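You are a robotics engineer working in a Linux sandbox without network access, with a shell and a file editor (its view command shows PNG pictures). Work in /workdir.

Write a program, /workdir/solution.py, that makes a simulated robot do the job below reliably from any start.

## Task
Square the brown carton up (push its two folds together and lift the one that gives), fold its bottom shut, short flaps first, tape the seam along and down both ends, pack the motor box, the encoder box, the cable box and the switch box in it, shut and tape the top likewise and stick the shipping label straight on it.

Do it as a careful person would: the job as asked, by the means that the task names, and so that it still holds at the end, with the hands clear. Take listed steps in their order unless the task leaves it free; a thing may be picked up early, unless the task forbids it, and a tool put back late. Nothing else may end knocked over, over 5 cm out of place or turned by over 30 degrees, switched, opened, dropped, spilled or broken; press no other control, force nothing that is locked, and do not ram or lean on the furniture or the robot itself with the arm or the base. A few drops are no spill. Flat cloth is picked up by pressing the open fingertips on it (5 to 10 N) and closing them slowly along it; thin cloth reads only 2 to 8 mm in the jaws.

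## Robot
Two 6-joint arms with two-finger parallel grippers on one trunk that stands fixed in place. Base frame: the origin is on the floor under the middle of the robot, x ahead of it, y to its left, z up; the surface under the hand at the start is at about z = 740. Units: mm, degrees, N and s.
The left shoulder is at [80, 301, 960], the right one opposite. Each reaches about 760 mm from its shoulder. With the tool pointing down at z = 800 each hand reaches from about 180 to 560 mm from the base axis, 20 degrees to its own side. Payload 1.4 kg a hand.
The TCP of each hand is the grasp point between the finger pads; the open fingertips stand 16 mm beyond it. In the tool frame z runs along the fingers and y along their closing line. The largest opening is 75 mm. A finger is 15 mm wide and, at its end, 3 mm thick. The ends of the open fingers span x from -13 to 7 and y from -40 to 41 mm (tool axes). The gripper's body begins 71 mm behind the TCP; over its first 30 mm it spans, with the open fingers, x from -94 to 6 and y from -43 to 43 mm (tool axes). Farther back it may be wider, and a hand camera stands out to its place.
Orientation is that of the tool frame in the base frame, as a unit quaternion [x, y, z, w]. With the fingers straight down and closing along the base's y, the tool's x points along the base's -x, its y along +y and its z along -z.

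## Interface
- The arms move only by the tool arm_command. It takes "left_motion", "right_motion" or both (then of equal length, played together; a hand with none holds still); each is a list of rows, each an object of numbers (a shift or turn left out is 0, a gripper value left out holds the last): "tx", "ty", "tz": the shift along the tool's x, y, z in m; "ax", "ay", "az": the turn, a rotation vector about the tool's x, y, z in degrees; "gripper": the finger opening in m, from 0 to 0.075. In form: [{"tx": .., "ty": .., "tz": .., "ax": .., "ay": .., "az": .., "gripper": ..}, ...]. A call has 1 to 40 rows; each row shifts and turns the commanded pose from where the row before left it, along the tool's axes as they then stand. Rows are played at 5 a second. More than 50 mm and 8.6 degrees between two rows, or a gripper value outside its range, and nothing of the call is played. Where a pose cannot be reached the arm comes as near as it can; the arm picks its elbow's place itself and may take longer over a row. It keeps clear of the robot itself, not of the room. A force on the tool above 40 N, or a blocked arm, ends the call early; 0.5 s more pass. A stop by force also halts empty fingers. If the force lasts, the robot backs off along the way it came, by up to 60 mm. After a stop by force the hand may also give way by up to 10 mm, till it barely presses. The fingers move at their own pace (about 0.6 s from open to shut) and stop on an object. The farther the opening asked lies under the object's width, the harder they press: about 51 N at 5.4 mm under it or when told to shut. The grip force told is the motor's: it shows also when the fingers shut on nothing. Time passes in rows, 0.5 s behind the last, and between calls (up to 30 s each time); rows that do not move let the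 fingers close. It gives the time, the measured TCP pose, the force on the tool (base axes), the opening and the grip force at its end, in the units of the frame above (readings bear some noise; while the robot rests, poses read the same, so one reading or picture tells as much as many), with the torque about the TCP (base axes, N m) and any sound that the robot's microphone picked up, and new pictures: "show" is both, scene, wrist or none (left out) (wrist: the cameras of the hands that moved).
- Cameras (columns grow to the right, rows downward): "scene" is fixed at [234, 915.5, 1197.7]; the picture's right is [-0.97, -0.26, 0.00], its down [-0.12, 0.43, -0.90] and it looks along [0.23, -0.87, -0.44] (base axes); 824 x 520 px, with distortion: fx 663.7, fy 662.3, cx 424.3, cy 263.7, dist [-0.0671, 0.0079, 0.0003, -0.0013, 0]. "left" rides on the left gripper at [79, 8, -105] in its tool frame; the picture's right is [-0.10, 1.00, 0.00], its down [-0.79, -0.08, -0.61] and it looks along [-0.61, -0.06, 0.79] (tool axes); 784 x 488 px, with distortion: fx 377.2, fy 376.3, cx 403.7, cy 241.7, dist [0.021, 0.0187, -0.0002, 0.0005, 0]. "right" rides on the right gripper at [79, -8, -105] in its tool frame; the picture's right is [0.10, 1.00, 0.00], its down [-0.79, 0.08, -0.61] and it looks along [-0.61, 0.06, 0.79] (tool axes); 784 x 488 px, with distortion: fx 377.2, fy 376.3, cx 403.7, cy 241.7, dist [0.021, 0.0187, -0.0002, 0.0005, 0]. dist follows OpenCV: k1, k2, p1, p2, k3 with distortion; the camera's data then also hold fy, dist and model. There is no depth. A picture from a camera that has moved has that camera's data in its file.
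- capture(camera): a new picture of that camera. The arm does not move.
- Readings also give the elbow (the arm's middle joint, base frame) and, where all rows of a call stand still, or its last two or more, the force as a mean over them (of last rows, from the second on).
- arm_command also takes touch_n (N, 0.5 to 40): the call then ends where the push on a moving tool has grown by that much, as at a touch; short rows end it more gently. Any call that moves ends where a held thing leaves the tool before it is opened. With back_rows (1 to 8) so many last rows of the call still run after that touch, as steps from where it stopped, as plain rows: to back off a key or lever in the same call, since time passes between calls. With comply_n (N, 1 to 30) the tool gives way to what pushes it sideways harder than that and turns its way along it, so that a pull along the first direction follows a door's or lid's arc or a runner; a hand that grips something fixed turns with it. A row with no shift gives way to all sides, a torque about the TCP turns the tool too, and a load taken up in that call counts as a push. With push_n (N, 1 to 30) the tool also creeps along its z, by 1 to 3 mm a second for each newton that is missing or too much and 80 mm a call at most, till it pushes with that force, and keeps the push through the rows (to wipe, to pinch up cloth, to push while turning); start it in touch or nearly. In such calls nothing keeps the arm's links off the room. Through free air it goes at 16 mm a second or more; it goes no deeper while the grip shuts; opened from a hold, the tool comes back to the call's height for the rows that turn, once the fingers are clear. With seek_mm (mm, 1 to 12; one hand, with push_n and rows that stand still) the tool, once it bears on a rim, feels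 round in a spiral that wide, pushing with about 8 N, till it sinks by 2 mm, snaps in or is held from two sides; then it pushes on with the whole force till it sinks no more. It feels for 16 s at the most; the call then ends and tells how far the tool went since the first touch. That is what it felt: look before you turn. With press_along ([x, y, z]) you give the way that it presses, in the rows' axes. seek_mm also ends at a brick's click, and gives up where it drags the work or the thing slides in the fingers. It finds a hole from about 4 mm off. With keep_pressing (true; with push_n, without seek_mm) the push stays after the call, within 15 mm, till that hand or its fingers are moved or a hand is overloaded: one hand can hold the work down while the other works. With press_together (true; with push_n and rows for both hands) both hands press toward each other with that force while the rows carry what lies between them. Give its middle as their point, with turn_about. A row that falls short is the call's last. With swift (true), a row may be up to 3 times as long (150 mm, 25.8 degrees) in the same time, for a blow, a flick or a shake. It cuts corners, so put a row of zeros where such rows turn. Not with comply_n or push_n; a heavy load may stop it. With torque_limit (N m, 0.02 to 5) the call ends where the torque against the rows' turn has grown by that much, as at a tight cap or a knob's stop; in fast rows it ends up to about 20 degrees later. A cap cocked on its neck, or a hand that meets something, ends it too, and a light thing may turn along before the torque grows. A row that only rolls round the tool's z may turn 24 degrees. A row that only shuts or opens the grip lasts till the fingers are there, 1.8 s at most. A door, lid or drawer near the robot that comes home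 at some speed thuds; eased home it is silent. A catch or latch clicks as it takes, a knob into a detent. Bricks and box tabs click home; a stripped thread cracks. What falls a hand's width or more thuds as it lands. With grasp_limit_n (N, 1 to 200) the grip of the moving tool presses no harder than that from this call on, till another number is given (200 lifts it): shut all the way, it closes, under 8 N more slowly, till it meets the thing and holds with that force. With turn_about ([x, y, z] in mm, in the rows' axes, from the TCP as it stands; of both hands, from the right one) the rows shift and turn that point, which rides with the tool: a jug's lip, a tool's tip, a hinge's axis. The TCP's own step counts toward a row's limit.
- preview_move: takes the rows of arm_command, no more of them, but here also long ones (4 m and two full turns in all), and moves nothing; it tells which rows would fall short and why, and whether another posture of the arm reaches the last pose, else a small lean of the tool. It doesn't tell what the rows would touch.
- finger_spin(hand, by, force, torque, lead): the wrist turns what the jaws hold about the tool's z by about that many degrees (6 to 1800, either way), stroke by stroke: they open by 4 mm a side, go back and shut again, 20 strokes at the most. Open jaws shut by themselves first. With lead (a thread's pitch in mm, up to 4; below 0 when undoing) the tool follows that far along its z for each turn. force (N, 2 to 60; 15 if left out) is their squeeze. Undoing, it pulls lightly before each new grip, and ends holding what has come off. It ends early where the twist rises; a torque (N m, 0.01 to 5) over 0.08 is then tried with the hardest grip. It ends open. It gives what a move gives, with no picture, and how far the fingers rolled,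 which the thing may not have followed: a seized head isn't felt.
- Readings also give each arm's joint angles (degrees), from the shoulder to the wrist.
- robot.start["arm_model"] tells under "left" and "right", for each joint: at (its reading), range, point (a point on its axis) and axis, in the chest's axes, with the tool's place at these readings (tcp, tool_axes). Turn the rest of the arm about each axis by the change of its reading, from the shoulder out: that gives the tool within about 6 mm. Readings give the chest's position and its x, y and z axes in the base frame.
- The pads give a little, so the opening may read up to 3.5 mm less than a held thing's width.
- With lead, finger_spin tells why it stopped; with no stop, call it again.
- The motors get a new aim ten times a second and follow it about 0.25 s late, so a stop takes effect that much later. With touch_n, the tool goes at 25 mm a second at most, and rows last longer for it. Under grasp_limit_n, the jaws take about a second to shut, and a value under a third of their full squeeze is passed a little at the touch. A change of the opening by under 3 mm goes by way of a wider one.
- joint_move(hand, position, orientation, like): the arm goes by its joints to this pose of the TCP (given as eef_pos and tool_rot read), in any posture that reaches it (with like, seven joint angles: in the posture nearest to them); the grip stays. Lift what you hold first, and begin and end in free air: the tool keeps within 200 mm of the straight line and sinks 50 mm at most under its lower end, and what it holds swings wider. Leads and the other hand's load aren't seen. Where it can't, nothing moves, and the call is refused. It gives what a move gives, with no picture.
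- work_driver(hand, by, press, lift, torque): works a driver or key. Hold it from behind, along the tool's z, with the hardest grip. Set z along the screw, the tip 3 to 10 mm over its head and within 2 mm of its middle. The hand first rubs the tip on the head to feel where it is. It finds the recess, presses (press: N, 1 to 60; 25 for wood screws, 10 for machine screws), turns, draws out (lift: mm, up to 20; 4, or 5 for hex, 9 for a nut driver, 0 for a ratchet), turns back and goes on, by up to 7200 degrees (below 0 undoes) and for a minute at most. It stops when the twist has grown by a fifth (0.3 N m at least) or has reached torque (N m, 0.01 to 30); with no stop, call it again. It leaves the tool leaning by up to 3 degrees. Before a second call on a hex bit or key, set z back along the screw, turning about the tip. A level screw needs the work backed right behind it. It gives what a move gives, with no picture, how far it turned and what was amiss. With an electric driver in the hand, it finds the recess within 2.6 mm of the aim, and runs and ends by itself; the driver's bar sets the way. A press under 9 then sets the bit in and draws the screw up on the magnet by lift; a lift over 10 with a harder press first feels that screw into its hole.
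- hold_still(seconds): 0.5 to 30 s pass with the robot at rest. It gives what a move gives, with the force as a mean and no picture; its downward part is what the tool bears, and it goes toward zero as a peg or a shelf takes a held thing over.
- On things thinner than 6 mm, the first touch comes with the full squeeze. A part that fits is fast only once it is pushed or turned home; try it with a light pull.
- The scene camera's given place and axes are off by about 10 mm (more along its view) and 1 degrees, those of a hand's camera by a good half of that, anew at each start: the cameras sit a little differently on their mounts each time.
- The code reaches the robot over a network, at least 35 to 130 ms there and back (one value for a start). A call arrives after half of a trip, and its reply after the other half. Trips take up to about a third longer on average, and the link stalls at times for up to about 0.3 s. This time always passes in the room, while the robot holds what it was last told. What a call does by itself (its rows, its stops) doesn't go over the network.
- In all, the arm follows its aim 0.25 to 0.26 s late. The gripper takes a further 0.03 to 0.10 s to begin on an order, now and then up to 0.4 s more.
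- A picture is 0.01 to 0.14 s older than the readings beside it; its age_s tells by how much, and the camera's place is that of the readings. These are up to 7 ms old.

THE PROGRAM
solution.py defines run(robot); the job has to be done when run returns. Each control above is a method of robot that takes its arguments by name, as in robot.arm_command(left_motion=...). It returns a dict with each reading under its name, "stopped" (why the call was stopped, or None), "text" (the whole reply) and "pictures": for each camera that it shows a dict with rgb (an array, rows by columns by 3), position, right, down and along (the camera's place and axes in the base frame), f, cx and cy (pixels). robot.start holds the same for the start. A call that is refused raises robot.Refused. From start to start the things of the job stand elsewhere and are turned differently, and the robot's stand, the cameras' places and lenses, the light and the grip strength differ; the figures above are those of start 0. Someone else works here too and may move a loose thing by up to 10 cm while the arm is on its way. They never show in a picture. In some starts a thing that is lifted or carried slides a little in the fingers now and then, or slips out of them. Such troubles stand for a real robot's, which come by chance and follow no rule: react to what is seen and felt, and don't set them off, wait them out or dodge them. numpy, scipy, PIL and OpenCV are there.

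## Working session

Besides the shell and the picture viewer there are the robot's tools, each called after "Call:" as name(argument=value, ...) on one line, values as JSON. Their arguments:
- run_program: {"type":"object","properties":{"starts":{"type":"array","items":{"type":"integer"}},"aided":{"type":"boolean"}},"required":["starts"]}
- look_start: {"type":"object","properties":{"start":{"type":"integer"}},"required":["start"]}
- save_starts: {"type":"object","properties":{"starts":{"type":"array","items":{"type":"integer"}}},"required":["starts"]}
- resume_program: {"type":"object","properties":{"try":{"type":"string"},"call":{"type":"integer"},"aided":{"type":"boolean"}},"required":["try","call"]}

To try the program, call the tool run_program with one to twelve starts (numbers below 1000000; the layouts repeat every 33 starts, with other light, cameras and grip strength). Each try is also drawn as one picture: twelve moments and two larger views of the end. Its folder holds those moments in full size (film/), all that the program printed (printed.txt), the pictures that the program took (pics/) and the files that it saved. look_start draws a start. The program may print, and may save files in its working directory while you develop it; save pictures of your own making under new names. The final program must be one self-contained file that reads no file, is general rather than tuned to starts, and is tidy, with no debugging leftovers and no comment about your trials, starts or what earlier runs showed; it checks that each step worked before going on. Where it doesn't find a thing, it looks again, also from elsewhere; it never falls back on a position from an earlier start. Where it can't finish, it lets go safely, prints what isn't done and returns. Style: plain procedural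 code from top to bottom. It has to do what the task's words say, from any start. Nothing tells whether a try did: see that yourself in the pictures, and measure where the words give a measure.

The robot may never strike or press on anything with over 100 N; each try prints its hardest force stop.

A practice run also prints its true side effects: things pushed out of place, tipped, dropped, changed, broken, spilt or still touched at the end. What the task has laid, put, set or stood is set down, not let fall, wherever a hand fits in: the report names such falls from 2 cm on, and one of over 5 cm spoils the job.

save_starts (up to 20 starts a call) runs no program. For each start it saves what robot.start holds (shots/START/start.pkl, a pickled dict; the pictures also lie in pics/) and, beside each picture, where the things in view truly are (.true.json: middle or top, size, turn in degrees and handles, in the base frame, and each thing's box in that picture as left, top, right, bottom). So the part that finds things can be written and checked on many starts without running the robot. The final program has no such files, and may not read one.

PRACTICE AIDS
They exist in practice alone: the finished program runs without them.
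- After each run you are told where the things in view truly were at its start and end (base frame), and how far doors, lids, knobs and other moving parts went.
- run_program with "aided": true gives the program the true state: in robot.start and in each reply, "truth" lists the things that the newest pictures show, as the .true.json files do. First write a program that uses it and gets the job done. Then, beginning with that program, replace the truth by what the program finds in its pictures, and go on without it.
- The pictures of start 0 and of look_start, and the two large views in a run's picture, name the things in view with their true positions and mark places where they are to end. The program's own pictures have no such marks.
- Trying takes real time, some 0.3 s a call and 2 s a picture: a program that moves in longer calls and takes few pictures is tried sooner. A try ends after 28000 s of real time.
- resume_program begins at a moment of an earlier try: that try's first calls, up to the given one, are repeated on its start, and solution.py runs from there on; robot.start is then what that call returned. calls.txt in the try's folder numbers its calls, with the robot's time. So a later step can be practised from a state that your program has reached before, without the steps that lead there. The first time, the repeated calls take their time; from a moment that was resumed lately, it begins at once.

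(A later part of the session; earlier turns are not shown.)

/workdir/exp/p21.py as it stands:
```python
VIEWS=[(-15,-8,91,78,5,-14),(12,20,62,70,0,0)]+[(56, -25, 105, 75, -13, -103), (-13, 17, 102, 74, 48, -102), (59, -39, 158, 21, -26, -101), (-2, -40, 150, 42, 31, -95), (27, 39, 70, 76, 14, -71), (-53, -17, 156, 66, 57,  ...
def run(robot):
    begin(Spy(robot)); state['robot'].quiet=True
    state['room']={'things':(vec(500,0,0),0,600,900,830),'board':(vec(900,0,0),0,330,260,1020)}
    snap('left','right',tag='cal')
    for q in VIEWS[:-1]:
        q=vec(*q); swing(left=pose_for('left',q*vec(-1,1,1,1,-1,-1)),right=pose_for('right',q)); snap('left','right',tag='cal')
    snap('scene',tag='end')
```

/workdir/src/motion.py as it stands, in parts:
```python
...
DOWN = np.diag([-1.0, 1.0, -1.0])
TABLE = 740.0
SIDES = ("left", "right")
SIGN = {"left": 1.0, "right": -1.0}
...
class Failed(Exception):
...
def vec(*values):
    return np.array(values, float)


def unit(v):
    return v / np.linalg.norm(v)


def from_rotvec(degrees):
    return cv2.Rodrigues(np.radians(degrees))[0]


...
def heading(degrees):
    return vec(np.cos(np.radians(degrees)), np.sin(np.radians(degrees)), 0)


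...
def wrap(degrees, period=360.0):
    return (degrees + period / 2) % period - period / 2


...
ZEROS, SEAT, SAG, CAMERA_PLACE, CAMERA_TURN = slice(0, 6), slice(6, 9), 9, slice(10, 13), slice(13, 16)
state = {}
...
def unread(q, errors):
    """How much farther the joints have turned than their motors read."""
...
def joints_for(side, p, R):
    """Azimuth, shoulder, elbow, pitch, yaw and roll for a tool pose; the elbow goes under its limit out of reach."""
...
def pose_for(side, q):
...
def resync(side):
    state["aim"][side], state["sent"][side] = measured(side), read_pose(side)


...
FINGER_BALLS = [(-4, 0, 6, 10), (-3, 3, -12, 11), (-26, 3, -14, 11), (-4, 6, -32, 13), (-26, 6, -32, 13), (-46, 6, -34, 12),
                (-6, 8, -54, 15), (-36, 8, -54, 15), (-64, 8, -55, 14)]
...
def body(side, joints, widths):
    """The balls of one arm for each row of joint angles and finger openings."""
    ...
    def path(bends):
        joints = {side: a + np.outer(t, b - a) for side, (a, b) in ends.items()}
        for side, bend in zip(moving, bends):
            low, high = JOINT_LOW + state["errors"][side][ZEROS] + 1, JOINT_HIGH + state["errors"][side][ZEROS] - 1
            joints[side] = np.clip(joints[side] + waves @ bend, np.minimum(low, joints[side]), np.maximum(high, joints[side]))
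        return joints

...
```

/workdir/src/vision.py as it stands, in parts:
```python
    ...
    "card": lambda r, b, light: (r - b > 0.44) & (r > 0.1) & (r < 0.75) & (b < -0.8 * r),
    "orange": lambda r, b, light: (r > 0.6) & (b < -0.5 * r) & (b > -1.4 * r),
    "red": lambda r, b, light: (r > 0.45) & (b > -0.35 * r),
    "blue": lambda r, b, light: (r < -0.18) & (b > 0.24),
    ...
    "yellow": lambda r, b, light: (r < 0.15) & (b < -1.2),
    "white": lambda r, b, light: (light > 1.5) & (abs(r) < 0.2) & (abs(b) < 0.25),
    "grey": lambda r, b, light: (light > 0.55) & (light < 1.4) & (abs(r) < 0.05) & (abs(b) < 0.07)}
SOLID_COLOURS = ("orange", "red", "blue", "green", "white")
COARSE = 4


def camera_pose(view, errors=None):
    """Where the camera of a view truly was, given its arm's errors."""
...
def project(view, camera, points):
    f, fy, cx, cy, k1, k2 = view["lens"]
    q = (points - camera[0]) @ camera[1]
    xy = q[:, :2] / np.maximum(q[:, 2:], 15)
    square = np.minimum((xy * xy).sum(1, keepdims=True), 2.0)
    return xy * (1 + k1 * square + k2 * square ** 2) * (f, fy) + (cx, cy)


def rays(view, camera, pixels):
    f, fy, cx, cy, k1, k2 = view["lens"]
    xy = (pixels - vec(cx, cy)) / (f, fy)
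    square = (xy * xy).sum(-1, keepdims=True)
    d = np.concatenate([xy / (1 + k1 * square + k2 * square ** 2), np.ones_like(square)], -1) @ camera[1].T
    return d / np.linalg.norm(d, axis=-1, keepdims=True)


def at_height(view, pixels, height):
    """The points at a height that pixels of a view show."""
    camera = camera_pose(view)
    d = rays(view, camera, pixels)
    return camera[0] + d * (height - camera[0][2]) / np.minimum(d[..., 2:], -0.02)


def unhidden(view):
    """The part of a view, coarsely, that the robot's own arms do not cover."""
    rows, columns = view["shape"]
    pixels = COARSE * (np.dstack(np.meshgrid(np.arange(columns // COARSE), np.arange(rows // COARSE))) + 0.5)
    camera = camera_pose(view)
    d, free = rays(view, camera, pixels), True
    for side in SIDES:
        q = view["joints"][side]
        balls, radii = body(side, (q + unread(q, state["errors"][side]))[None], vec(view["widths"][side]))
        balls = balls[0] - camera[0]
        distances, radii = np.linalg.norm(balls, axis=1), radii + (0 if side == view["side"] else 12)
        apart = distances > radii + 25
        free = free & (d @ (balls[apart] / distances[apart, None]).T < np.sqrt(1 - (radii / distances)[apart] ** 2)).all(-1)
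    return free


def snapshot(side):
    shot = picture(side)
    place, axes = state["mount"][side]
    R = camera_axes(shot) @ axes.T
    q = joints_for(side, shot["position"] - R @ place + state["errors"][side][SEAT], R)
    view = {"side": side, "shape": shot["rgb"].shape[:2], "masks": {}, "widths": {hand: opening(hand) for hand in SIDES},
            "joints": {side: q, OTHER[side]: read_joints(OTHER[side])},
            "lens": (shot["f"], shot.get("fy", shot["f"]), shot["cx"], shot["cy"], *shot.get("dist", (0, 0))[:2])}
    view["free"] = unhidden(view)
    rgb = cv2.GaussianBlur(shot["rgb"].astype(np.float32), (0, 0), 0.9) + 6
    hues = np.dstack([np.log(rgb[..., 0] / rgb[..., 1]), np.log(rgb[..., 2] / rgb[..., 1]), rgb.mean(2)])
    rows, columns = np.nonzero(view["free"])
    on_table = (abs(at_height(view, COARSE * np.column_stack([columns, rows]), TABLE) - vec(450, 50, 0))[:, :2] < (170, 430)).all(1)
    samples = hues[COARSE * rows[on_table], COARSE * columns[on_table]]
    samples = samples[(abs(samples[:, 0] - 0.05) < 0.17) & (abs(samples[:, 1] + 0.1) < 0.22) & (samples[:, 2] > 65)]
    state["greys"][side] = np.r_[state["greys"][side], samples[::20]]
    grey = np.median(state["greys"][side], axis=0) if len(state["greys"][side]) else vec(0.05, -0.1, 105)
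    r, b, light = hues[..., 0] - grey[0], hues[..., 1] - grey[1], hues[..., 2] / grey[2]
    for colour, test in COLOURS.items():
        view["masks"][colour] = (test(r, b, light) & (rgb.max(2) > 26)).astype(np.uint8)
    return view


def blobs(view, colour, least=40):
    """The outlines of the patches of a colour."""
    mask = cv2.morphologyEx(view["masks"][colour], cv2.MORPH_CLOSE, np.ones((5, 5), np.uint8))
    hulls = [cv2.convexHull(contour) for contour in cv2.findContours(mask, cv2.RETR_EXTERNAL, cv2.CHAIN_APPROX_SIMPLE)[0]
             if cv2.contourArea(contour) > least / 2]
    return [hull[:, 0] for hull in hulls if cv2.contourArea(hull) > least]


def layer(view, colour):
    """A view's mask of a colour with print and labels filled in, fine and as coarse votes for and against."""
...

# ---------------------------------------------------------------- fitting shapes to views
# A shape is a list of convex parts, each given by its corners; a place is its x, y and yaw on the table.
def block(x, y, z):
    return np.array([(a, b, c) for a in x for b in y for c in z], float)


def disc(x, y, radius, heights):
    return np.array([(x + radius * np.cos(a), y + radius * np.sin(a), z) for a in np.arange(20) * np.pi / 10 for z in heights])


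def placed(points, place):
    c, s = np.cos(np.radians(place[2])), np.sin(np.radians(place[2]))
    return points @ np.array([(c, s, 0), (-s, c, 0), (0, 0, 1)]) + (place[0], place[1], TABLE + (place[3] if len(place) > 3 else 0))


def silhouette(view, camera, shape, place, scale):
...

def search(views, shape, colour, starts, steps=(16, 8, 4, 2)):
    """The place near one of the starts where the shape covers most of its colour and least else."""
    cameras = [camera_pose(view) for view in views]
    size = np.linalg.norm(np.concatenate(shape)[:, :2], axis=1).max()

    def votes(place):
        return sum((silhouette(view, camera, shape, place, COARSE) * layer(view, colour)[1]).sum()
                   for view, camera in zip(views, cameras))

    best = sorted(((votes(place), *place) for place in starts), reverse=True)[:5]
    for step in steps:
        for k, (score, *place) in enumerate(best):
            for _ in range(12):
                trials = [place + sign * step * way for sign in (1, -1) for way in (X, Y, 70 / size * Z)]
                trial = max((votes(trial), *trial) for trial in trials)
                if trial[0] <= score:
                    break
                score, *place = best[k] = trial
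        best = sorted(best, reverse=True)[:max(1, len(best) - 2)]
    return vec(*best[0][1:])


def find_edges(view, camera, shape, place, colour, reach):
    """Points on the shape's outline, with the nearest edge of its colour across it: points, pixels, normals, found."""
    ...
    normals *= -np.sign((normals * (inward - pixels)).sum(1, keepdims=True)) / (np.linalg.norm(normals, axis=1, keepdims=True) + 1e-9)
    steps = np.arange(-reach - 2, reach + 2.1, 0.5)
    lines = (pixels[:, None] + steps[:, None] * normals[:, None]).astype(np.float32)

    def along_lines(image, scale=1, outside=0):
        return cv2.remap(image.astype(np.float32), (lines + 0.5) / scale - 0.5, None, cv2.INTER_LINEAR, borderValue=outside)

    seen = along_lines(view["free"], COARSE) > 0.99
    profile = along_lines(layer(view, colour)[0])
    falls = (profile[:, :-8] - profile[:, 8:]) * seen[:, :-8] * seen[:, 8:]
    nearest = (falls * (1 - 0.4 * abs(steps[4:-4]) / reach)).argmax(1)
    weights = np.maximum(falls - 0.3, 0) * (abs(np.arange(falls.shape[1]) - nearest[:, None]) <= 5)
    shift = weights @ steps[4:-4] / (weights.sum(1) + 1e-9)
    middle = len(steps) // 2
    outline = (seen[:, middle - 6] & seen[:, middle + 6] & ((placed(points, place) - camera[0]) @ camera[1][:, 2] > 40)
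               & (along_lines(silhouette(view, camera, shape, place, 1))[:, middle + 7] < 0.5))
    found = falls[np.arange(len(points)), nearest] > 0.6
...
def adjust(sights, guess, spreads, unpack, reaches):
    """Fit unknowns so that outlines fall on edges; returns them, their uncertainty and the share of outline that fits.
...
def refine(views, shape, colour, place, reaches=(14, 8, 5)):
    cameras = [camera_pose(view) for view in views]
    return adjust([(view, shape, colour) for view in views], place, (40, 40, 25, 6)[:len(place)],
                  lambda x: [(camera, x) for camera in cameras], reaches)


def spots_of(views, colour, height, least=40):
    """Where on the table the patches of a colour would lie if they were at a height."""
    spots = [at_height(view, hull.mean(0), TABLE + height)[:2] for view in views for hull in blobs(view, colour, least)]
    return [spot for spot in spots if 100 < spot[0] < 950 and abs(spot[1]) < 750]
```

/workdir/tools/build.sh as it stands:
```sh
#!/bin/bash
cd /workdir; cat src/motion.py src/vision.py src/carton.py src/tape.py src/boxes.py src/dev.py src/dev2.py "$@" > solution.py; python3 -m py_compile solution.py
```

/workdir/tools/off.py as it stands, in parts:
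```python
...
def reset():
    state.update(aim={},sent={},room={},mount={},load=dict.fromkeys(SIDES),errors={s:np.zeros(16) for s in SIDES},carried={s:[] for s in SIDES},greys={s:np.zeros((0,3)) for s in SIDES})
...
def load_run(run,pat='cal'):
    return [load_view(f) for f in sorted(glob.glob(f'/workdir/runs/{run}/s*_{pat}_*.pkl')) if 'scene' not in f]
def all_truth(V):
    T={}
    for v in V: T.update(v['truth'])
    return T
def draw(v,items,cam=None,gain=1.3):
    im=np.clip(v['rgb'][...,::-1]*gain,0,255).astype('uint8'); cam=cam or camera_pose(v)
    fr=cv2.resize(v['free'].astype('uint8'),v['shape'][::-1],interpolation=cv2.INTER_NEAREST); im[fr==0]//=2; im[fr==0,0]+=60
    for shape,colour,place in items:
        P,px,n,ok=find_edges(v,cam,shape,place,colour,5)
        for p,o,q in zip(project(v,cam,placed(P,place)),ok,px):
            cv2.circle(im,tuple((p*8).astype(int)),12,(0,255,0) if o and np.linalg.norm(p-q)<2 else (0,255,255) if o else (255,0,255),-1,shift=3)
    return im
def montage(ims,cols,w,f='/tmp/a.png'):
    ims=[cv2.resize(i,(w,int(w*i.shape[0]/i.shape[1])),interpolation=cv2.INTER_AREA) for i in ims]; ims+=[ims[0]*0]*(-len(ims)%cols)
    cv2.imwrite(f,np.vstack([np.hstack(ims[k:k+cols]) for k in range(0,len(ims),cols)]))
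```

View /tmp/a.png

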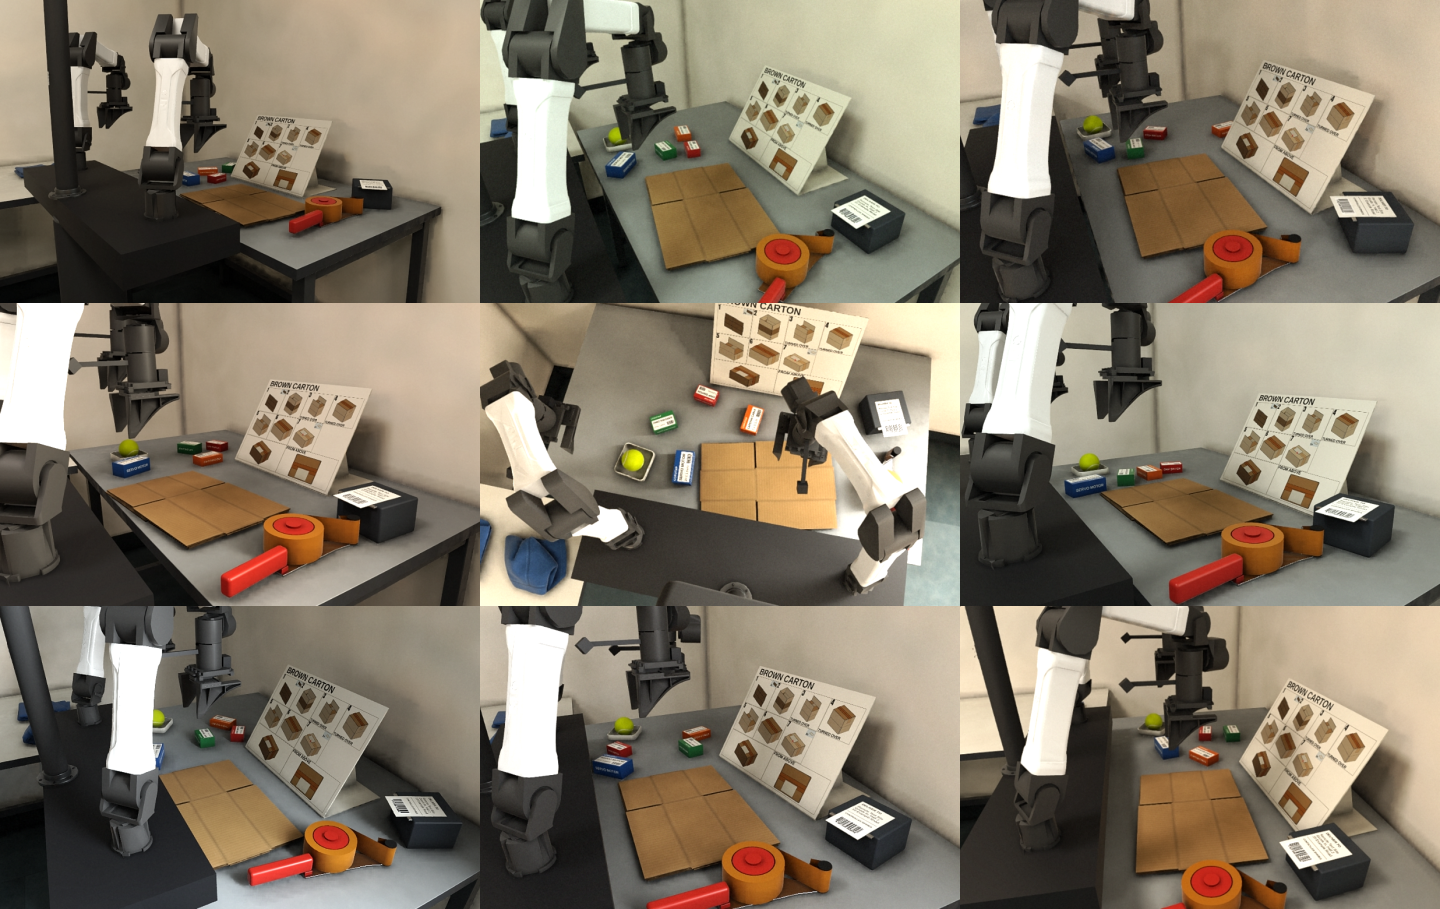

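```bash
cd /workdir; python3 - <<'E'
import re
s=open('src/vision.py').read()
old=s[s.index('def search('):s.index('    best = sorted(((votes')]
new='''def search(views, shape, colour, starts, steps=(16, 8, 4, 2)):
    """The place near one of the starts where the shape covers most of its colour and has least of it around."""
    cameras = [camera_pose(view) for view in views]
    size = np.linalg.norm(np.concatenate(shape)[:, :2], axis=1).max()

    def votes(place):
        total = 0.0
        for view, camera in zip(views, cameras):
            mask, worth = silhouette(view, camera, shape, place, COARSE), layer(view, colour)[1]
            x, y, w, h = cv2.boundingRect(mask)
            near = np.s_[max(y - 3, 0):y + h + 3, max(x - 3, 0):x + w + 3]
            around = cv2.dilate(mask[near], np.ones((7, 7), np.uint8)) > mask[near]
            total += worth[near][mask[near] > 0].sum() - 0.7 * np.maximum(worth[near][around], 0).sum()
        return total

'''
s=s.replace(old,new)
s=s[:s.index('def spots_of')]+'''def showing(views, shape, place):
    """The views whose frame a shape at this place falls into."""
    return [view for view in views if (silhouette(view, camera_pose(view), shape, place, COARSE) * view["free"]).sum() > 12]


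def locate(views, shape, colour, starts, least=0.55, vague=3.0):
    """The place of a shape, or None if no place near the starts fits the views well and pins it down."""
    if not starts:
        return None
    place = search(views, shape, colour, starts)
    views = showing(views, shape, place)
    if not views:
        return None
    place, spread, fitting = refine(views, shape, colour, place)
    dev_fit(colour, place, spread, fitting, len(views))
    return place if fitting > least and spread[:2].max() < vague else None


def spots_of(views, colour, height, least=300, most=20000):
    """Where the patches of a colour would lie if they were at a height; least and most bound their area in mm2."""
    spots = []
    for view in views:
        for hull in blobs(view, colour):
            spot = at_height(view, hull.mean(0), TABLE + height)
            area = cv2.contourArea(hull) * (np.linalg.norm(spot - camera_pose(view)[0]) / view["lens"][0]) ** 2
            if least < area < most and 160 < spot[0] < 950 and abs(spot[1]) < 700:
                if all(np.linalg.norm(spot[:2] - other) > 15 for other in spots):
                    spots.append(spot[:2])
    return spots


def starts_at(spots, yaws, local=(0, 0)):
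    """Places that put a point of a shape on each of the spots."""
    return [(*(spot - placed(vec(*local, 0), (0, 0, yaw))[:2]), yaw) for spot in spots for yaw in yaws]


def around(middle, yaw, reach=100, step=50, turns=(0,)):
    return [(middle[0] + x, middle[1] + y, yaw + a) for x in range(-reach, reach + 1, step)
            for y in range(-reach, reach + 1, step) for a in turns]
'''
open('src/vision.py','w').write(s)
E
cat > src/find.py <<'E'


# ---------------------------------------------------------------- calibration and survey

FLAT_CARTON = [np.array([(u, v, z) for u, z in ((-206, 0), (-206, 7), (-35, 11), (35, 0), (204.5, 5), (203, 11))
                         for v in (-135.5, 135.5)])]
GUN_RED = [disc(133, 25.5, 36, (54,)), block((-60, 68), (-11, 11), (12, 46))]
LABEL_ON_FEEDER = [block((-38, 38), (-57, 57), (75,))]
BOARD_LEAN = np.radians(27)
BOARD_DRAWINGS = [np.array([(a, b * np.sin(BOARD_LEAN), b * np.cos(BOARD_LEAN)) for a, b in outline]) for outline in (
    ((54, 13), (54, 79), (147, 79), (147, 13)), ((-149, 36), (-149, 64), (-117, 86), (-55, 64), (-55, 36), (-87, 14)))]
BOX_SIZE = {"motor box": (100, 55, 40), "encoder box": (75, 50, 35), "cable box": (85, 52, 28), "switch box": (70, 45, 30)}
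BOX_COLOUR = {"motor box": "blue", "encoder box": "green", "cable box": "orange", "switch box": "red"}
# Joint angles of the right arm, mirrored for the left one, that show the table from many sides.
SURVEY = [(-15, -8, 91, 78, 5, -14), (12, 20, 62, 70, 0, 0), (56, -25, 105, 75, -13, -103), (-13, 17, 102, 74, 48, -102),
          (59, -39, 158, 21, -26, -101), (-2, -40, 150, 42, 31, -95), (27, 39, 70, 76, 14, -71), (-53, -17, 156, 66, 57, -13),
          (21, -6, 120, 55, 19, -5), (16, 30, 88, 64, 34, 59), (13, -37, 155, 23, 33, 99), (70, -40, 142, 46, -28, 102),
          (-42, 3, 98, 69, 28, -69)]
MIRROR = {"left": vec(-1, 1, 1, 1, -1, -1), "right": np.ones(6)}
ERROR_SPREADS = np.r_[0.6, 0.8, 0.8, 2.5, 2.5, 2.5, 2.5, 2.5, 2.5, 0.3, 7, 7, 7, 0.6, 0.6, 0.6]


def calibrate(views):
    """Find both arms' errors from the outline of the flat carton in all views; returns the carton's place."""
    homes = {side: joints_for(side, vec(280, 300 * SIGN[side], 750), DOWN) for side in SIDES}

    def errors_in(x):
        """The arms read true where they touch the table in front of their shoulders."""
        errors = {"left": x[3:19].copy(), "right": x[19:].copy()}
        for side, q in homes.items():
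            errors[side][SEAT] -= pose_for(side, q + unread(q, errors[side]))[0] - pose_for(side, q)[0]
        return errors

    def unpack(x):
        errors = errors_in(x)
        return [(camera_pose(view, errors[view["side"]]), x[:3]) for view in views]

    place = search(views[::3], FLAT_CARTON, "card", around((400, 0), -90, 160, 80, (-30, 0, 30)), (32, 16, 8))
    x, _, fitting = adjust([(view, FLAT_CARTON, "card") for view in views], np.r_[place, np.zeros(32)],
                           np.r_[50, 50, 20, ERROR_SPREADS, ERROR_SPREADS], unpack, (44, 40, 30, 20, 12, 8, 5))
    dev_fit("calibration", x, _, fitting, len(views))
    if fitting < 0.6:
        return None
    state["errors"] = errors_in(x)
    for side in SIDES:
        resync(side)
    return x[:3]


def box_shape(name):
    length, width, height = BOX_SIZE[name]
    return [block((-length / 2, length / 2), (-width / 2, width / 2), (0, height))]


def box_in(views, name):
    spots = spots_of(views, BOX_COLOUR[name], BOX_SIZE[name][2] / 2)
    return locate(views, box_shape(name), BOX_COLOUR[name], starts_at([s for s in spots if s[1] > -200], (0, 45, 90, 135)))


def gun_in(views):
    spots = [spot for spot in spots_of(views, "red", 54, 1000, 7000) if spot[1] < -100]
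    return locate(views, GUN_RED, "red", starts_at(spots, range(-30, 91, 30), (133, 25.5)))


def label_in(views):
    return locate(views, LABEL_ON_FEEDER, "white", starts_at(spots_of(views, "white", 75, 1000, 12000), (-120, -90, -60)))


def board_in(views):
    spots = [spot for spot in spots_of(views, "card", 41, 1500, 9000) if spot[0] > 450]
    return locate(views, BOARD_DRAWINGS, "card", starts_at(spots, (-105, -90, -75), (100, 21)), 0.45, 8)


def ball_in(views):
    spots = starts_at(spots_of(views, "yellow", 37, 1000, 6000), (0,))
    ball = [np.concatenate([disc(0, 0, 33 * np.cos(a), (37 + 33 * np.sin(a),)) for a in np.radians((-30, 0, 30, 60, 89))])]
    return locate(views, ball, "yellow", spots, 0.3, 8)


GRID = np.dstack(np.meshgrid(np.arange(100, 900, 10), np.arange(-700, 700, 10), TABLE, indexing="ij"))[:, :3]


def bare_table(views):
    """For each point of the grid, whether some views show the bare table top there."""
    count = 0
    for view in views:
        camera = camera_pose(view)
        pixels = (project(view, camera, GRID) / COARSE).astype(np.float32)
        seen = cv2.remap(layer(view, "grey")[1].astype(np.float32), pixels[None], None, cv2.INTER_NEAREST)[0]
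        count = count + (seen > 0.3) * ((GRID - camera[0]) @ camera[1][:, 2] > 40)
    return count > 0
E
python3 - <<'E'
import re
s=open('/workdir/src/find.py').read()
s=s.replace('GRID = np.dstack(np.meshgrid(np.arange(100, 900, 10), np.arange(-700, 700, 10), TABLE, indexing="ij"))[:, :3]','GRID = block(range(160, 900, 10), range(-700, 700, 10), (TABLE,))')
open('/workdir/src/find.py','w').write(s)
s=open('/workdir/src/boxes.py').read()
s=re.sub(r'BOX_SIZE = .*\n','',s,1); open('/workdir/src/boxes.py','w').write(s)
s=open('/workdir/src/dev2.py').read()
s+='''def dev_fit(what,place,spread,fitting,n):
    log('   FIT',what,np.round(place,1),'sd',np.round(spread[:3],2),f'share {fitting:.2f} views {n}')
'''
open('/workdir/src/dev2.py','w').write(s)
E
sed -i 's#src/vision.py#src/vision.py src/find.py#' tools/build.sh; tools/build.sh exp/p21.py
cat > /tmp/f1.py <<'E'
exec(open('/workdir/tools/off.py').read())
log=print; resync=lambda s:None; ims=[]
for s in (4,8,0,6):
    reset(); t=time.time(); V=load_run(f'082_start{s}'); T=all_truth(V); c=T['brown carton']; true=vec(*(vec(*c['centre'])+85*heading(c['yaw']))[:2],c['yaw'])
    def tm():
        global t; d=time.time()-t; t=time.time(); return f'{d:.1f}s'
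    print(s,tm()); log=lambda *a:None; p=calibrate(V); print('flat',p-true,tm())
    fit=[None]
    def dev_fit(w,p,sd,f,n): fit[0]=f'sd {np.round(sd,1)} share {f:.2f} n {n}'
    def show(n,p,tr,per=360): print(f'  {n:12s}',p if p is None or tr is None else vec(p[0]-tr[0],p[1]-tr[1],wrap(p[2]-tr[2],per)),fit[0],tm())
    for n in BOX_SIZE: show(n,box_in(V,n),(*T[n]['centre'][:2],T[n]['yaw']),180)
    g=T['red tape gun']; pg=gun_in(V); show('gun',pg,(*g['handles'][0][:2],g['yaw']))
    g=T['shipping label']; show('label',label_in(V),(*g['centre'][:2],g['yaw']))
    show('board',board_in(V),None); g=T['tennis ball']; show('ball',ball_in(V),(*g['centre'][:2],0))
    m=bare_table(V).reshape(74,140); ims.append(cv2.cvtColor((m[::-1,::-1]*255).astype('uint8'),cv2.COLOR_GRAY2BGR))
    if s==4: G4=[draw(v,[(GUN_RED,'red',pg)]) for v in showing(V,GUN_RED,pg)][:6]
montage([cv2.resize(i,(784,488),interpolation=cv2.INTER_NEAREST) for i in ims]+G4[:5],3,500)
E
python3 /tmp/f1.py
```

```text
4 9.8s
flat [-1.6 -0.   0.2] 5.2s
  motor box    [-1.5  3.4 -1.9] sd [0.5 0.5 0.8] share 0.83 n 14 1.4s
  encoder box  [-1.9  3.3 -0. ] sd [0.6 0.6 1.3] share 0.66 n 11 1.2s
  cable box    None sd [0.5 0.5 0.8] share 0.53 n 21 1.8s
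  switch box   [-3.4  3.1  1.1] sd [1.  1.  2.2] share 0.71 n 12 1.2s
  gun          None sd [0.7 0.7 0.5] share 0.40 n 13 3.3s
  label        None sd [40. 40. 25.] share 0.00 n 7 2.0s
  board        [704.6  20.8 -90.4] sd [0.5 0.5 0.3] share 0.81 n 22 2.1s
  ball         [ -3.2  10.8 -42. ] sd [ 0.8  1.5 17.2] share 0.59 n 9 1.7s<stdin>:6: DeprecationWarning: 'count' is passed as positional argument
Traceback (most recent call last):
  File "/tmp/f1.py", line 16, in <module>
    if s==4: G4=[draw(v,[(GUN_RED,'red',pg)]) for v in showing(V,GUN_RED,pg)][:6]
                                                       ~~~~~~~^^^^^^^^^^^^^^
  File "<string>", line 633, in showing
  File "<string>", line 532, in silhouette
  File "<string>", line 525, in placed
TypeError: 'NoneType' object is not subscriptable
```

View /tmp/a.png

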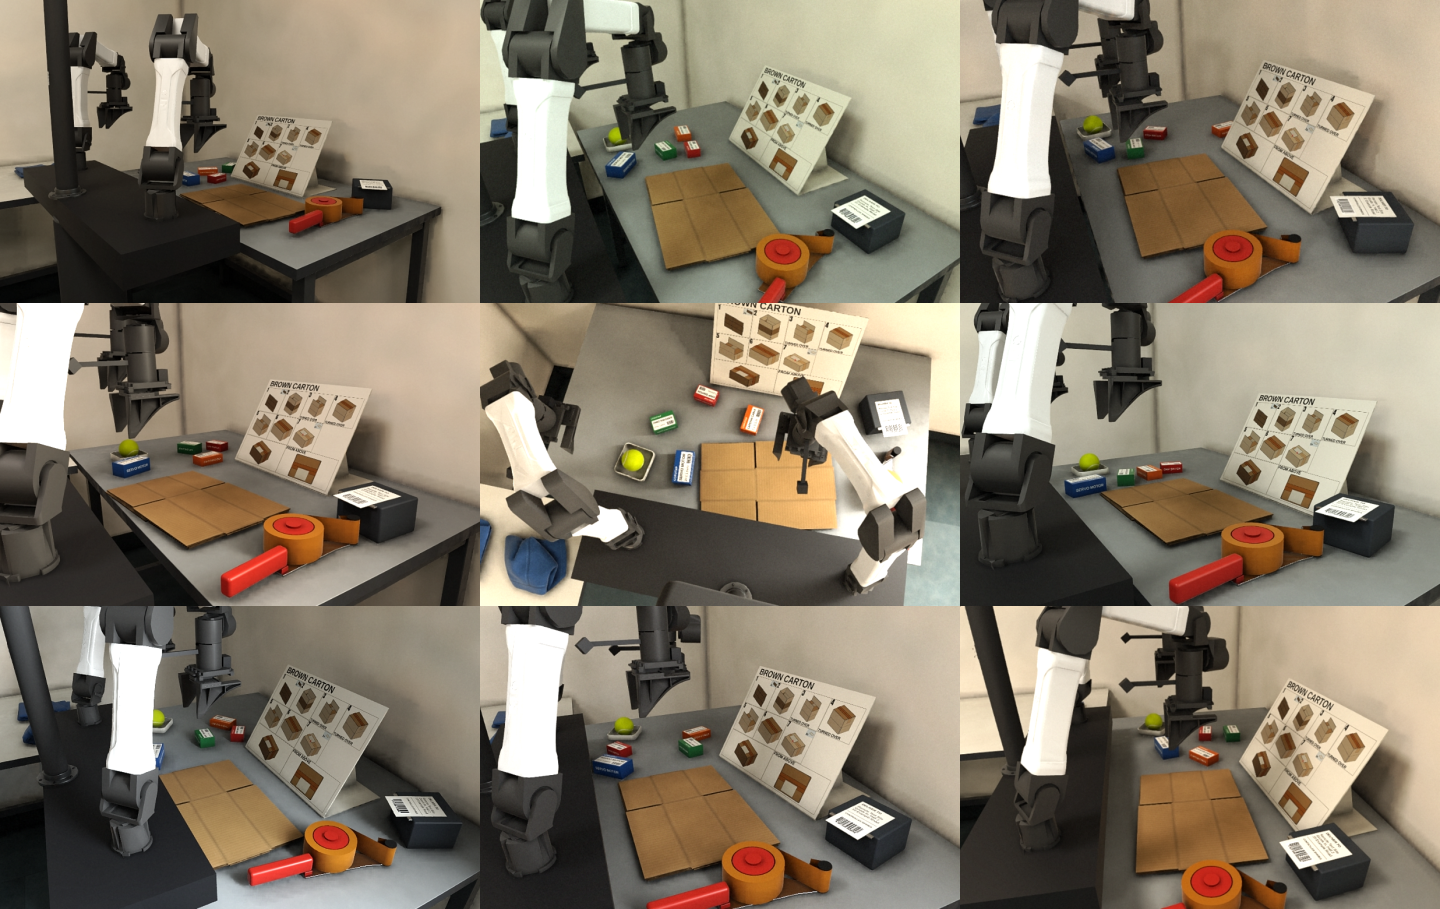

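```bash
cd /workdir; cat >> tools/off.py <<'E'
def crop(v,shape,colour,place,size=200,gain=1.3):
    cam=camera_pose(v); px=project(v,cam,placed(np.concatenate(shape),place)); c=(px.min(0)+px.max(0))/2; h=max((px.max(0)-px.min(0)).max()*.65,20); k=size/(2*h)
    im=np.clip(v['rgb'][...,::-1]*gain,0,255).astype('uint8'); fr=cv2.resize(v['free'].astype('uint8'),v['shape'][::-1],interpolation=cv2.INTER_NEAREST); im[fr==0]//=2; im[fr==0,0]+=60
    M=np.array([[k,0,-k*(c[0]-h)],[0,k,-k*(c[1]-h)]]); im=cv2.warpAffine(im,M,(size,size),flags=cv2.INTER_LINEAR); m=cv2.warpAffine(layer(v,colour)[0],M,(size,size))
    cv2.drawContours(im,cv2.findContours((m>.5).astype('uint8'),cv2.RETR_LIST,cv2.CHAIN_APPROX_NONE)[0],-1,(255,255,0),1)
    P,q,n,ok=find_edges(v,cam,shape,place,colour,5)
    for p,o,e in zip(project(v,cam,placed(P,place)) if len(P) else [],ok,q):
        cv2.circle(im,tuple((M@np.r_[p,1]*8).astype(int)),12,(0,255,0) if o and np.linalg.norm(p-e)<3 else (0,255,255) if o else (255,0,255),-1,shift=3)
    cv2.putText(im,os.path.basename(v['file'])[1:3]+v['side'][0],(2,12),0,.4,(255,255,255),1)
    return im
E
cat > /tmp/f2.py <<'E'
exec(open('/workdir/tools/off.py').read())
resync=lambda s:None; log=lambda *a:None; ims=[]
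reset(); V=load_run(f'082_start4'); T=all_truth(V); calibrate(V)
for n,shape,col in (('cable box',box_shape('cable box'),'orange'),('red tape gun',GUN_RED,'red'),('shipping label',LABEL_ON_FEEDER,'white')):
    t=T[n]; p=(*t.get('handles',[t['centre']])[0][:2],t['yaw']); W=showing(V,shape,p); A=[crop(v,shape,col,p) for v in W][:14]; ims+=A+[A[0]*0]*(-len(A)%7)
montage(ims,7,200)
E
python3 /tmp/f2.py
```

```text
(no output)
```

View /tmp/a.png

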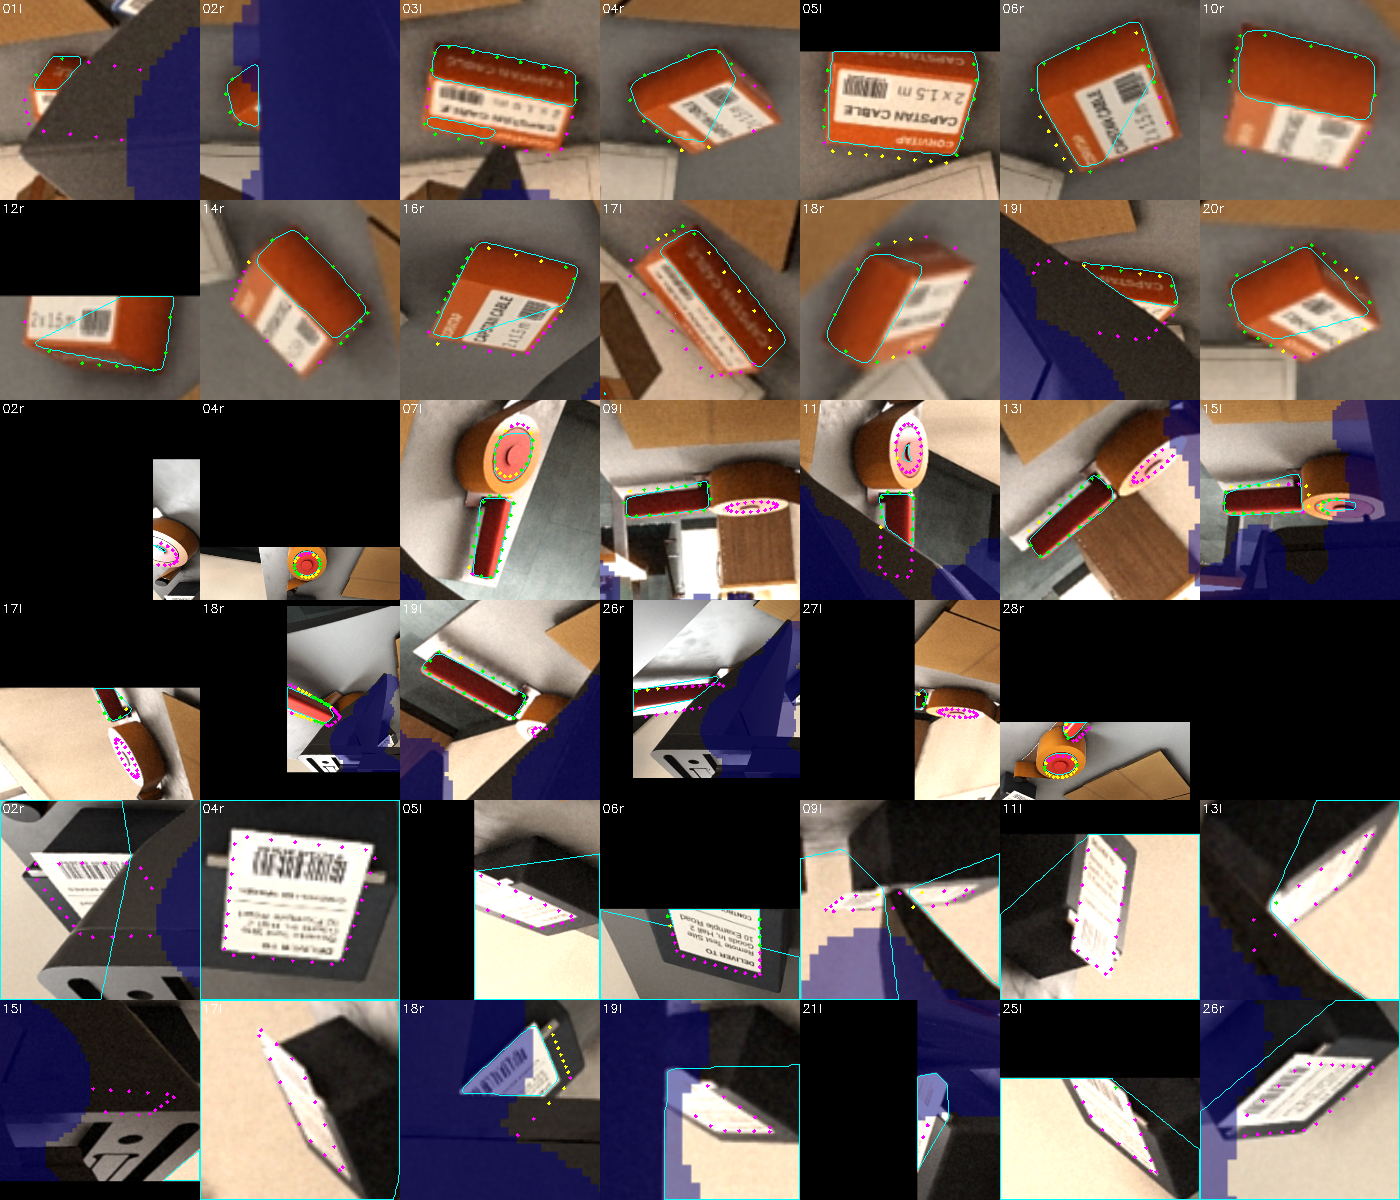

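```bash
cd /workdir; python3 - <<'E'
s=open('src/vision.py').read()
s=s.replace('''    "orange": lambda r, b, light: (r > 0.6) & (b < -0.5 * r) & (b > -1.4 * r),
    "red": lambda r, b, light: (r > 0.45) & (b > -0.35 * r),''','''    "orange": lambda r, b, light: (r > 0.42) & (b < -0.5 * r) & (b > -1.25 * r),
    "red": lambda r, b, light: (r > 0.35) & (b > -0.35 * r),''')
s=s.replace('"white": lambda r, b, light: (light > 1.5)','"white": lambda r, b, light: (light > 1.4)')
old=s[s.index('    d, free = rays(view, camera, pixels), True'):s.index('def snapshot')]
new='''    d, fingers = rays(view, camera, pixels), np.zeros(pixels.shape[:2], np.uint8)
    errors, (place, axes) = state["errors"][view["side"]], state["mount"][view["side"]]
    for mirror in (vec(1, 1, 1), vec(1, -1, 1)):
        corners = project(view, (place + errors[CAMERA_PLACE], from_rotvec(errors[CAMERA_TURN]) @ axes),
                          (FINGER_CORNERS + view["widths"][view["side"]] / 2 * Y) * mirror)
        cv2.fillConvexPoly(fingers, cv2.convexHull((corners / COARSE).astype(np.int32)), 1)
    free = cv2.dilate(fingers, np.ones((5, 5), np.uint8)) == 0
    for side in SIDES:
        q = view["joints"][side]
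        balls, radii = body(side, (q + unread(q, state["errors"][side]))[None], vec(view["widths"][side]))
        first = 2 * len(FINGER_BALLS) if side == view["side"] else 0
        balls, radii = balls[0, first:] - camera[0], radii[first:] + (0 if side == view["side"] else 12)
        distances = np.linalg.norm(balls, axis=1)
        apart = distances > radii + 25
        free &= (d @ (balls[apart] / distances[apart, None]).T < np.sqrt(1 - (radii / distances)[apart] ** 2)).all(-1)
    return free


'''
s=s.replace(old,new)
s=s.replace('COARSE = 4\n','''COARSE = 4
FINGER_CORNERS = np.array([(-14, -1, 17), (8, -1, 17), (-14, 4, 17), (8, 4, 17), (-38, -1, -8), (-80, -1, -60), (-80, 24, -60),
                           (8, -1, -72), (8, 25, -66)], float)
''')
old=s[s.index('def blobs('):s.index('# ---------------------------------------------------------------- fitting')]
new='''def outlines(mask, least=40):
    contours = cv2.findContours(cv2.morphologyEx(mask, cv2.MORPH_CLOSE, np.ones((5, 5), np.uint8)), cv2.RETR_LIST, cv2.CHAIN_APPROX_SIMPLE)[0]
    return [cv2.convexHull(contour)[:, 0] for contour in contours if -cv2.contourArea(contour, True) > least]


def blobs(view, colour):
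    """The convex outlines of the patches of a colour, together with the white labels printed on them."""
    if (colour, "blobs") not in view:
        hulls = outlines(view["masks"][colour])
        if colour == "white":
            hulls = [hull for hull in hulls if hull.min() > 1 and (hull.max(0) < vec(*view["shape"][::-1]) - 2).all()]
        elif colour in BOX_COLOUR.values() and hulls:
            mask = np.zeros(view["shape"], np.uint8)
            for hull in hulls:
                cv2.fillConvexPoly(mask, hull, 1)
                for label in blobs(view, "white"):
                    if (cv2.contourArea(label) < 3 * cv2.contourArea(hull)
                            and sum(cv2.pointPolygonTest(hull, point.tolist(), True) > -4 for point in label.astype(float)) > 1):
                        cv2.fillConvexPoly(mask, label, 1)
            hulls = outlines(mask)
        view[colour, "blobs"] = hulls
    return view[colour, "blobs"]


def layer(view, colour):
    """A view's mask of a colour with print and labels filled in, fine and as coarse votes for and against."""
    if (colour, "layer") not in view:
        mask = view["masks"][colour].copy()
        for hull in blobs(view, colour) if colour not in ("card", "grey") else ():
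            cv2.fillConvexPoly(mask, hull, 255)
        mask = 255 * np.minimum(mask, 1)
        view[colour, "layer"] = cv2.GaussianBlur(mask, (0, 0), 1.0), cv2.resize(mask, view["free"].shape[::-1], interpolation=cv2.INTER_AREA)
    fine, coarse = view[colour, "layer"]
    return fine, (coarse / np.float32(127.5) - 1) * view["free"]


'''
s=s.replace(old,new)
s=s.replace('SOLID_COLOURS = ("orange", "red", "blue", "green", "white")\n','BOX_COLOUR = {"motor box": "blue", "encoder box": "green", "cable box": "orange", "switch box": "red"}\n')
s=s.replace('profile = along_lines(layer(view, colour)[0])','profile = along_lines(layer(view, colour)[0]) / 255')
s=s.replace('''    cameras = [camera_pose(view) for view in views]
    size =''','''    cameras, worths = [camera_pose(view) for view in views], [layer(view, colour)[1] for view in views]
    size =''')
s=s.replace('''        for view, camera in zip(views, cameras):
            mask, worth = silhouette(view, camera, shape, place, COARSE), layer(view, colour)[1]''','''        for view, camera, worth in zip(views, cameras, worths):
            mask = silhouette(view, camera, shape, place, COARSE)''')
old=s[s.index('def showing('):s.index('def locate(')]
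new='''def showing(views, shape, place, most=6):
    """The views that show most of a shape at this place, and from steepest above."""
    def worth(view):
        camera = camera_pose(view)
        steepness = unit(camera[0] - placed(np.concatenate(shape), place).mean(0))[2]
        return np.sqrt((silhouette(view, camera, shape, place, COARSE) * view["free"]).sum()) * max(steepness - 0.2, 0)

    ranked = sorted(((worth(view), k) for k, view in enumerate(views)), reverse=True)
    return [views[k] for value, k in ranked[:most] if value > 0.4 * ranked[0][0]]


'''
s=s.replace(old,new)
s=s.replace("    if not views:\n        return None\n    place, spread","    if not views:\n        return None\n    place, spread")
open('src/vision.py','w').write(s)
s=open('src/find.py').read()
s=s.replace('BOX_COLOUR = {"motor box": "blue", "encoder box": "green", "cable box": "orange", "switch box": "red"}\n','')
s=s.replace('''        resync(side)
    return x[:3]''','''        resync(side)
    for view in views:
        view["free"] = unhidden(view)
    return x[:3]''')
s=s.replace('layer(view, "grey")[1].astype(np.float32)','layer(view, "grey")[1]')
open('src/find.py','w').write(s)
E
sed -i 's/m=cv2.warpAffine(layer(v,colour)\[0\],M,(size,size))/m=cv2.warpAffine(layer(v,colour)[0],M,(size,size))\/255/' tools/off.py
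tools/build.sh exp/p21.py; sed -i 's/if s==4: G4=.*/G4=[]/' /tmp/f1.py; python3 /tmp/f1.py; cp /tmp/a.png /tmp/b.png; sed -i 's/W=showing(V,shape,p)/W=showing(V,shape,p,7)/; s/^reset(); V=load_run.*/for s in (4,0):\n  reset(); V=load_run(f"082_start{s}"); T=all_truth(V); calibrate(V)/; s/^for n,shape/  for n,shape/' /tmp/f2.py; python3 /tmp/f2.py
```

```text
4 9.2s
flat [-1.5  0.1  0.2] 4.4s
  motor box    [-1.7  3.9 -1.6] sd [0.6 0.6 1. ] share 0.89 n 5 1.2s
  encoder box  [-2.1  3.9 -0.1] sd [0.6 0.7 1.4] share 0.85 n 4 1.1s
  cable box    [-2.4  1.7  1. ] sd [0.8 0.7 1.4] share 0.86 n 5 1.5s
  switch box   [-4.2  2.6 -0.6] sd [1.5 1.1 2.6] share 0.81 n 3 1.0s
  gun          [-6.4 -0.5 -1. ] sd [0.7 0.5 0.4] share 0.62 n 6 2.4s
  label        [-5.9 -0.6  1.6] sd [1.1 0.7 1.2] share 1.00 n 2 1.9s
  board        [703.2  21.  -90. ] sd [0.8 0.7 0.4] share 0.81 n 6 1.7s
  ball         [-3.3  8.5 41.4] sd [ 1.2  1.5 21.2] share 0.81 n 3 1.6s
8 10.7s
flat [-1.2 -0.1  0. ] 3.8s
  motor box    [ 1.   3.  -0.7] sd [0.3 0.3 0.4] share 0.81 n 6 0.6s
  encoder box  [-0.6  2.1 -0.5] sd [0.5 0.3 0.8] share 0.96 n 6 0.6s
  cable box    [ 0.7  1.2 -1.1] sd [0.5 0.7 1.2] share 0.71 n 6 1.3s
  switch box   [-1.2 -0.3 -1.8] sd [1.2 0.7 1.5] share 0.87 n 5 0.8s
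  gun          [-5.4 -0.7 -1.1] sd [0.8 1.3 0.7] share 0.64 n 6 1.5s
  label        [-0.4  0.2  1. ] sd [1.2 0.7 1.2] share 0.81 n 2 1.1s
  board        [705.7 -29.4 -90.5] sd [0.7 0.6 0.4] share 0.88 n 6 1.3s
  ball         [ 1.4  3.6 41.9] sd [ 0.5  0.5 10.4] share 0.81 n 4 0.7s
0 7.4s
flat [-1.2  0.8  0.2] 4.3s
  motor box    [2.4 5.4 0.7] sd [0.5 0.4 0.8] share 0.67 n 3 0.5s
  encoder box  [ 2.6  4.1 -0.7] sd [0.4 0.5 1. ] share 0.78 n 4 0.5s
  cable box    [ 1.3  3.1 -0. ] sd [0.7 0.6 1.1] share 0.89 n 6 0.7s
  switch box   [1.4 3.2 0.2] sd [1.3 0.8 2. ] share 0.67 n 4 0.5s
  gun          None sd [0.7 0.8 0.5] share 0.48 n 6 1.2s
  label        None sd [1.6 1.7 2.1] share 0.17 n 3 0.7s
  board        [662.3  96.1 -92.9] sd [0.6 0.7 0.3] share 0.86 n 6 1.2s
  ball         [3.1 2.4 0.8] sd [ 0.6  0.7 14.5] share 1.00 n 2 0.5s
6 10.4s
flat [-0.1 -2.3 -0.3] 4.0s
  motor box    [ 2.  -0.3 -0.1] sd [0.5 0.5 0.8] share 0.91 n 5 1.2s
  encoder box  [ 0.9 -5.2 -2.9] sd [2.  1.1 1.9] share 0.76 n 2 0.6s
  cable box    [ 1.6 -2.  -3.8] sd [1.2 0.9 1.8] share 0.98 n 4 0.6s
  switch box   [ 0.8 -1.2  0.6] sd [0.9 0.5 1.2] share 0.84 n 6 0.5s
  gun          [-1.9 -3.5  0.1] sd [0.6 0.5 0.3] share 0.77 n 6 1.1s
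  label        [ 2.3 -4.4 -0.7] sd [1.5 1.3 1.7] share 1.00 n 2 0.6s
  board        [699.3  90.2 -90.8] sd [0.8 0.9 0.4] share 0.79 n 6 0.9s
  ball         [  2.4   1.7 -73.5] sd [ 0.6  0.6 15.3] share 0.95 n 4 0.6s
```

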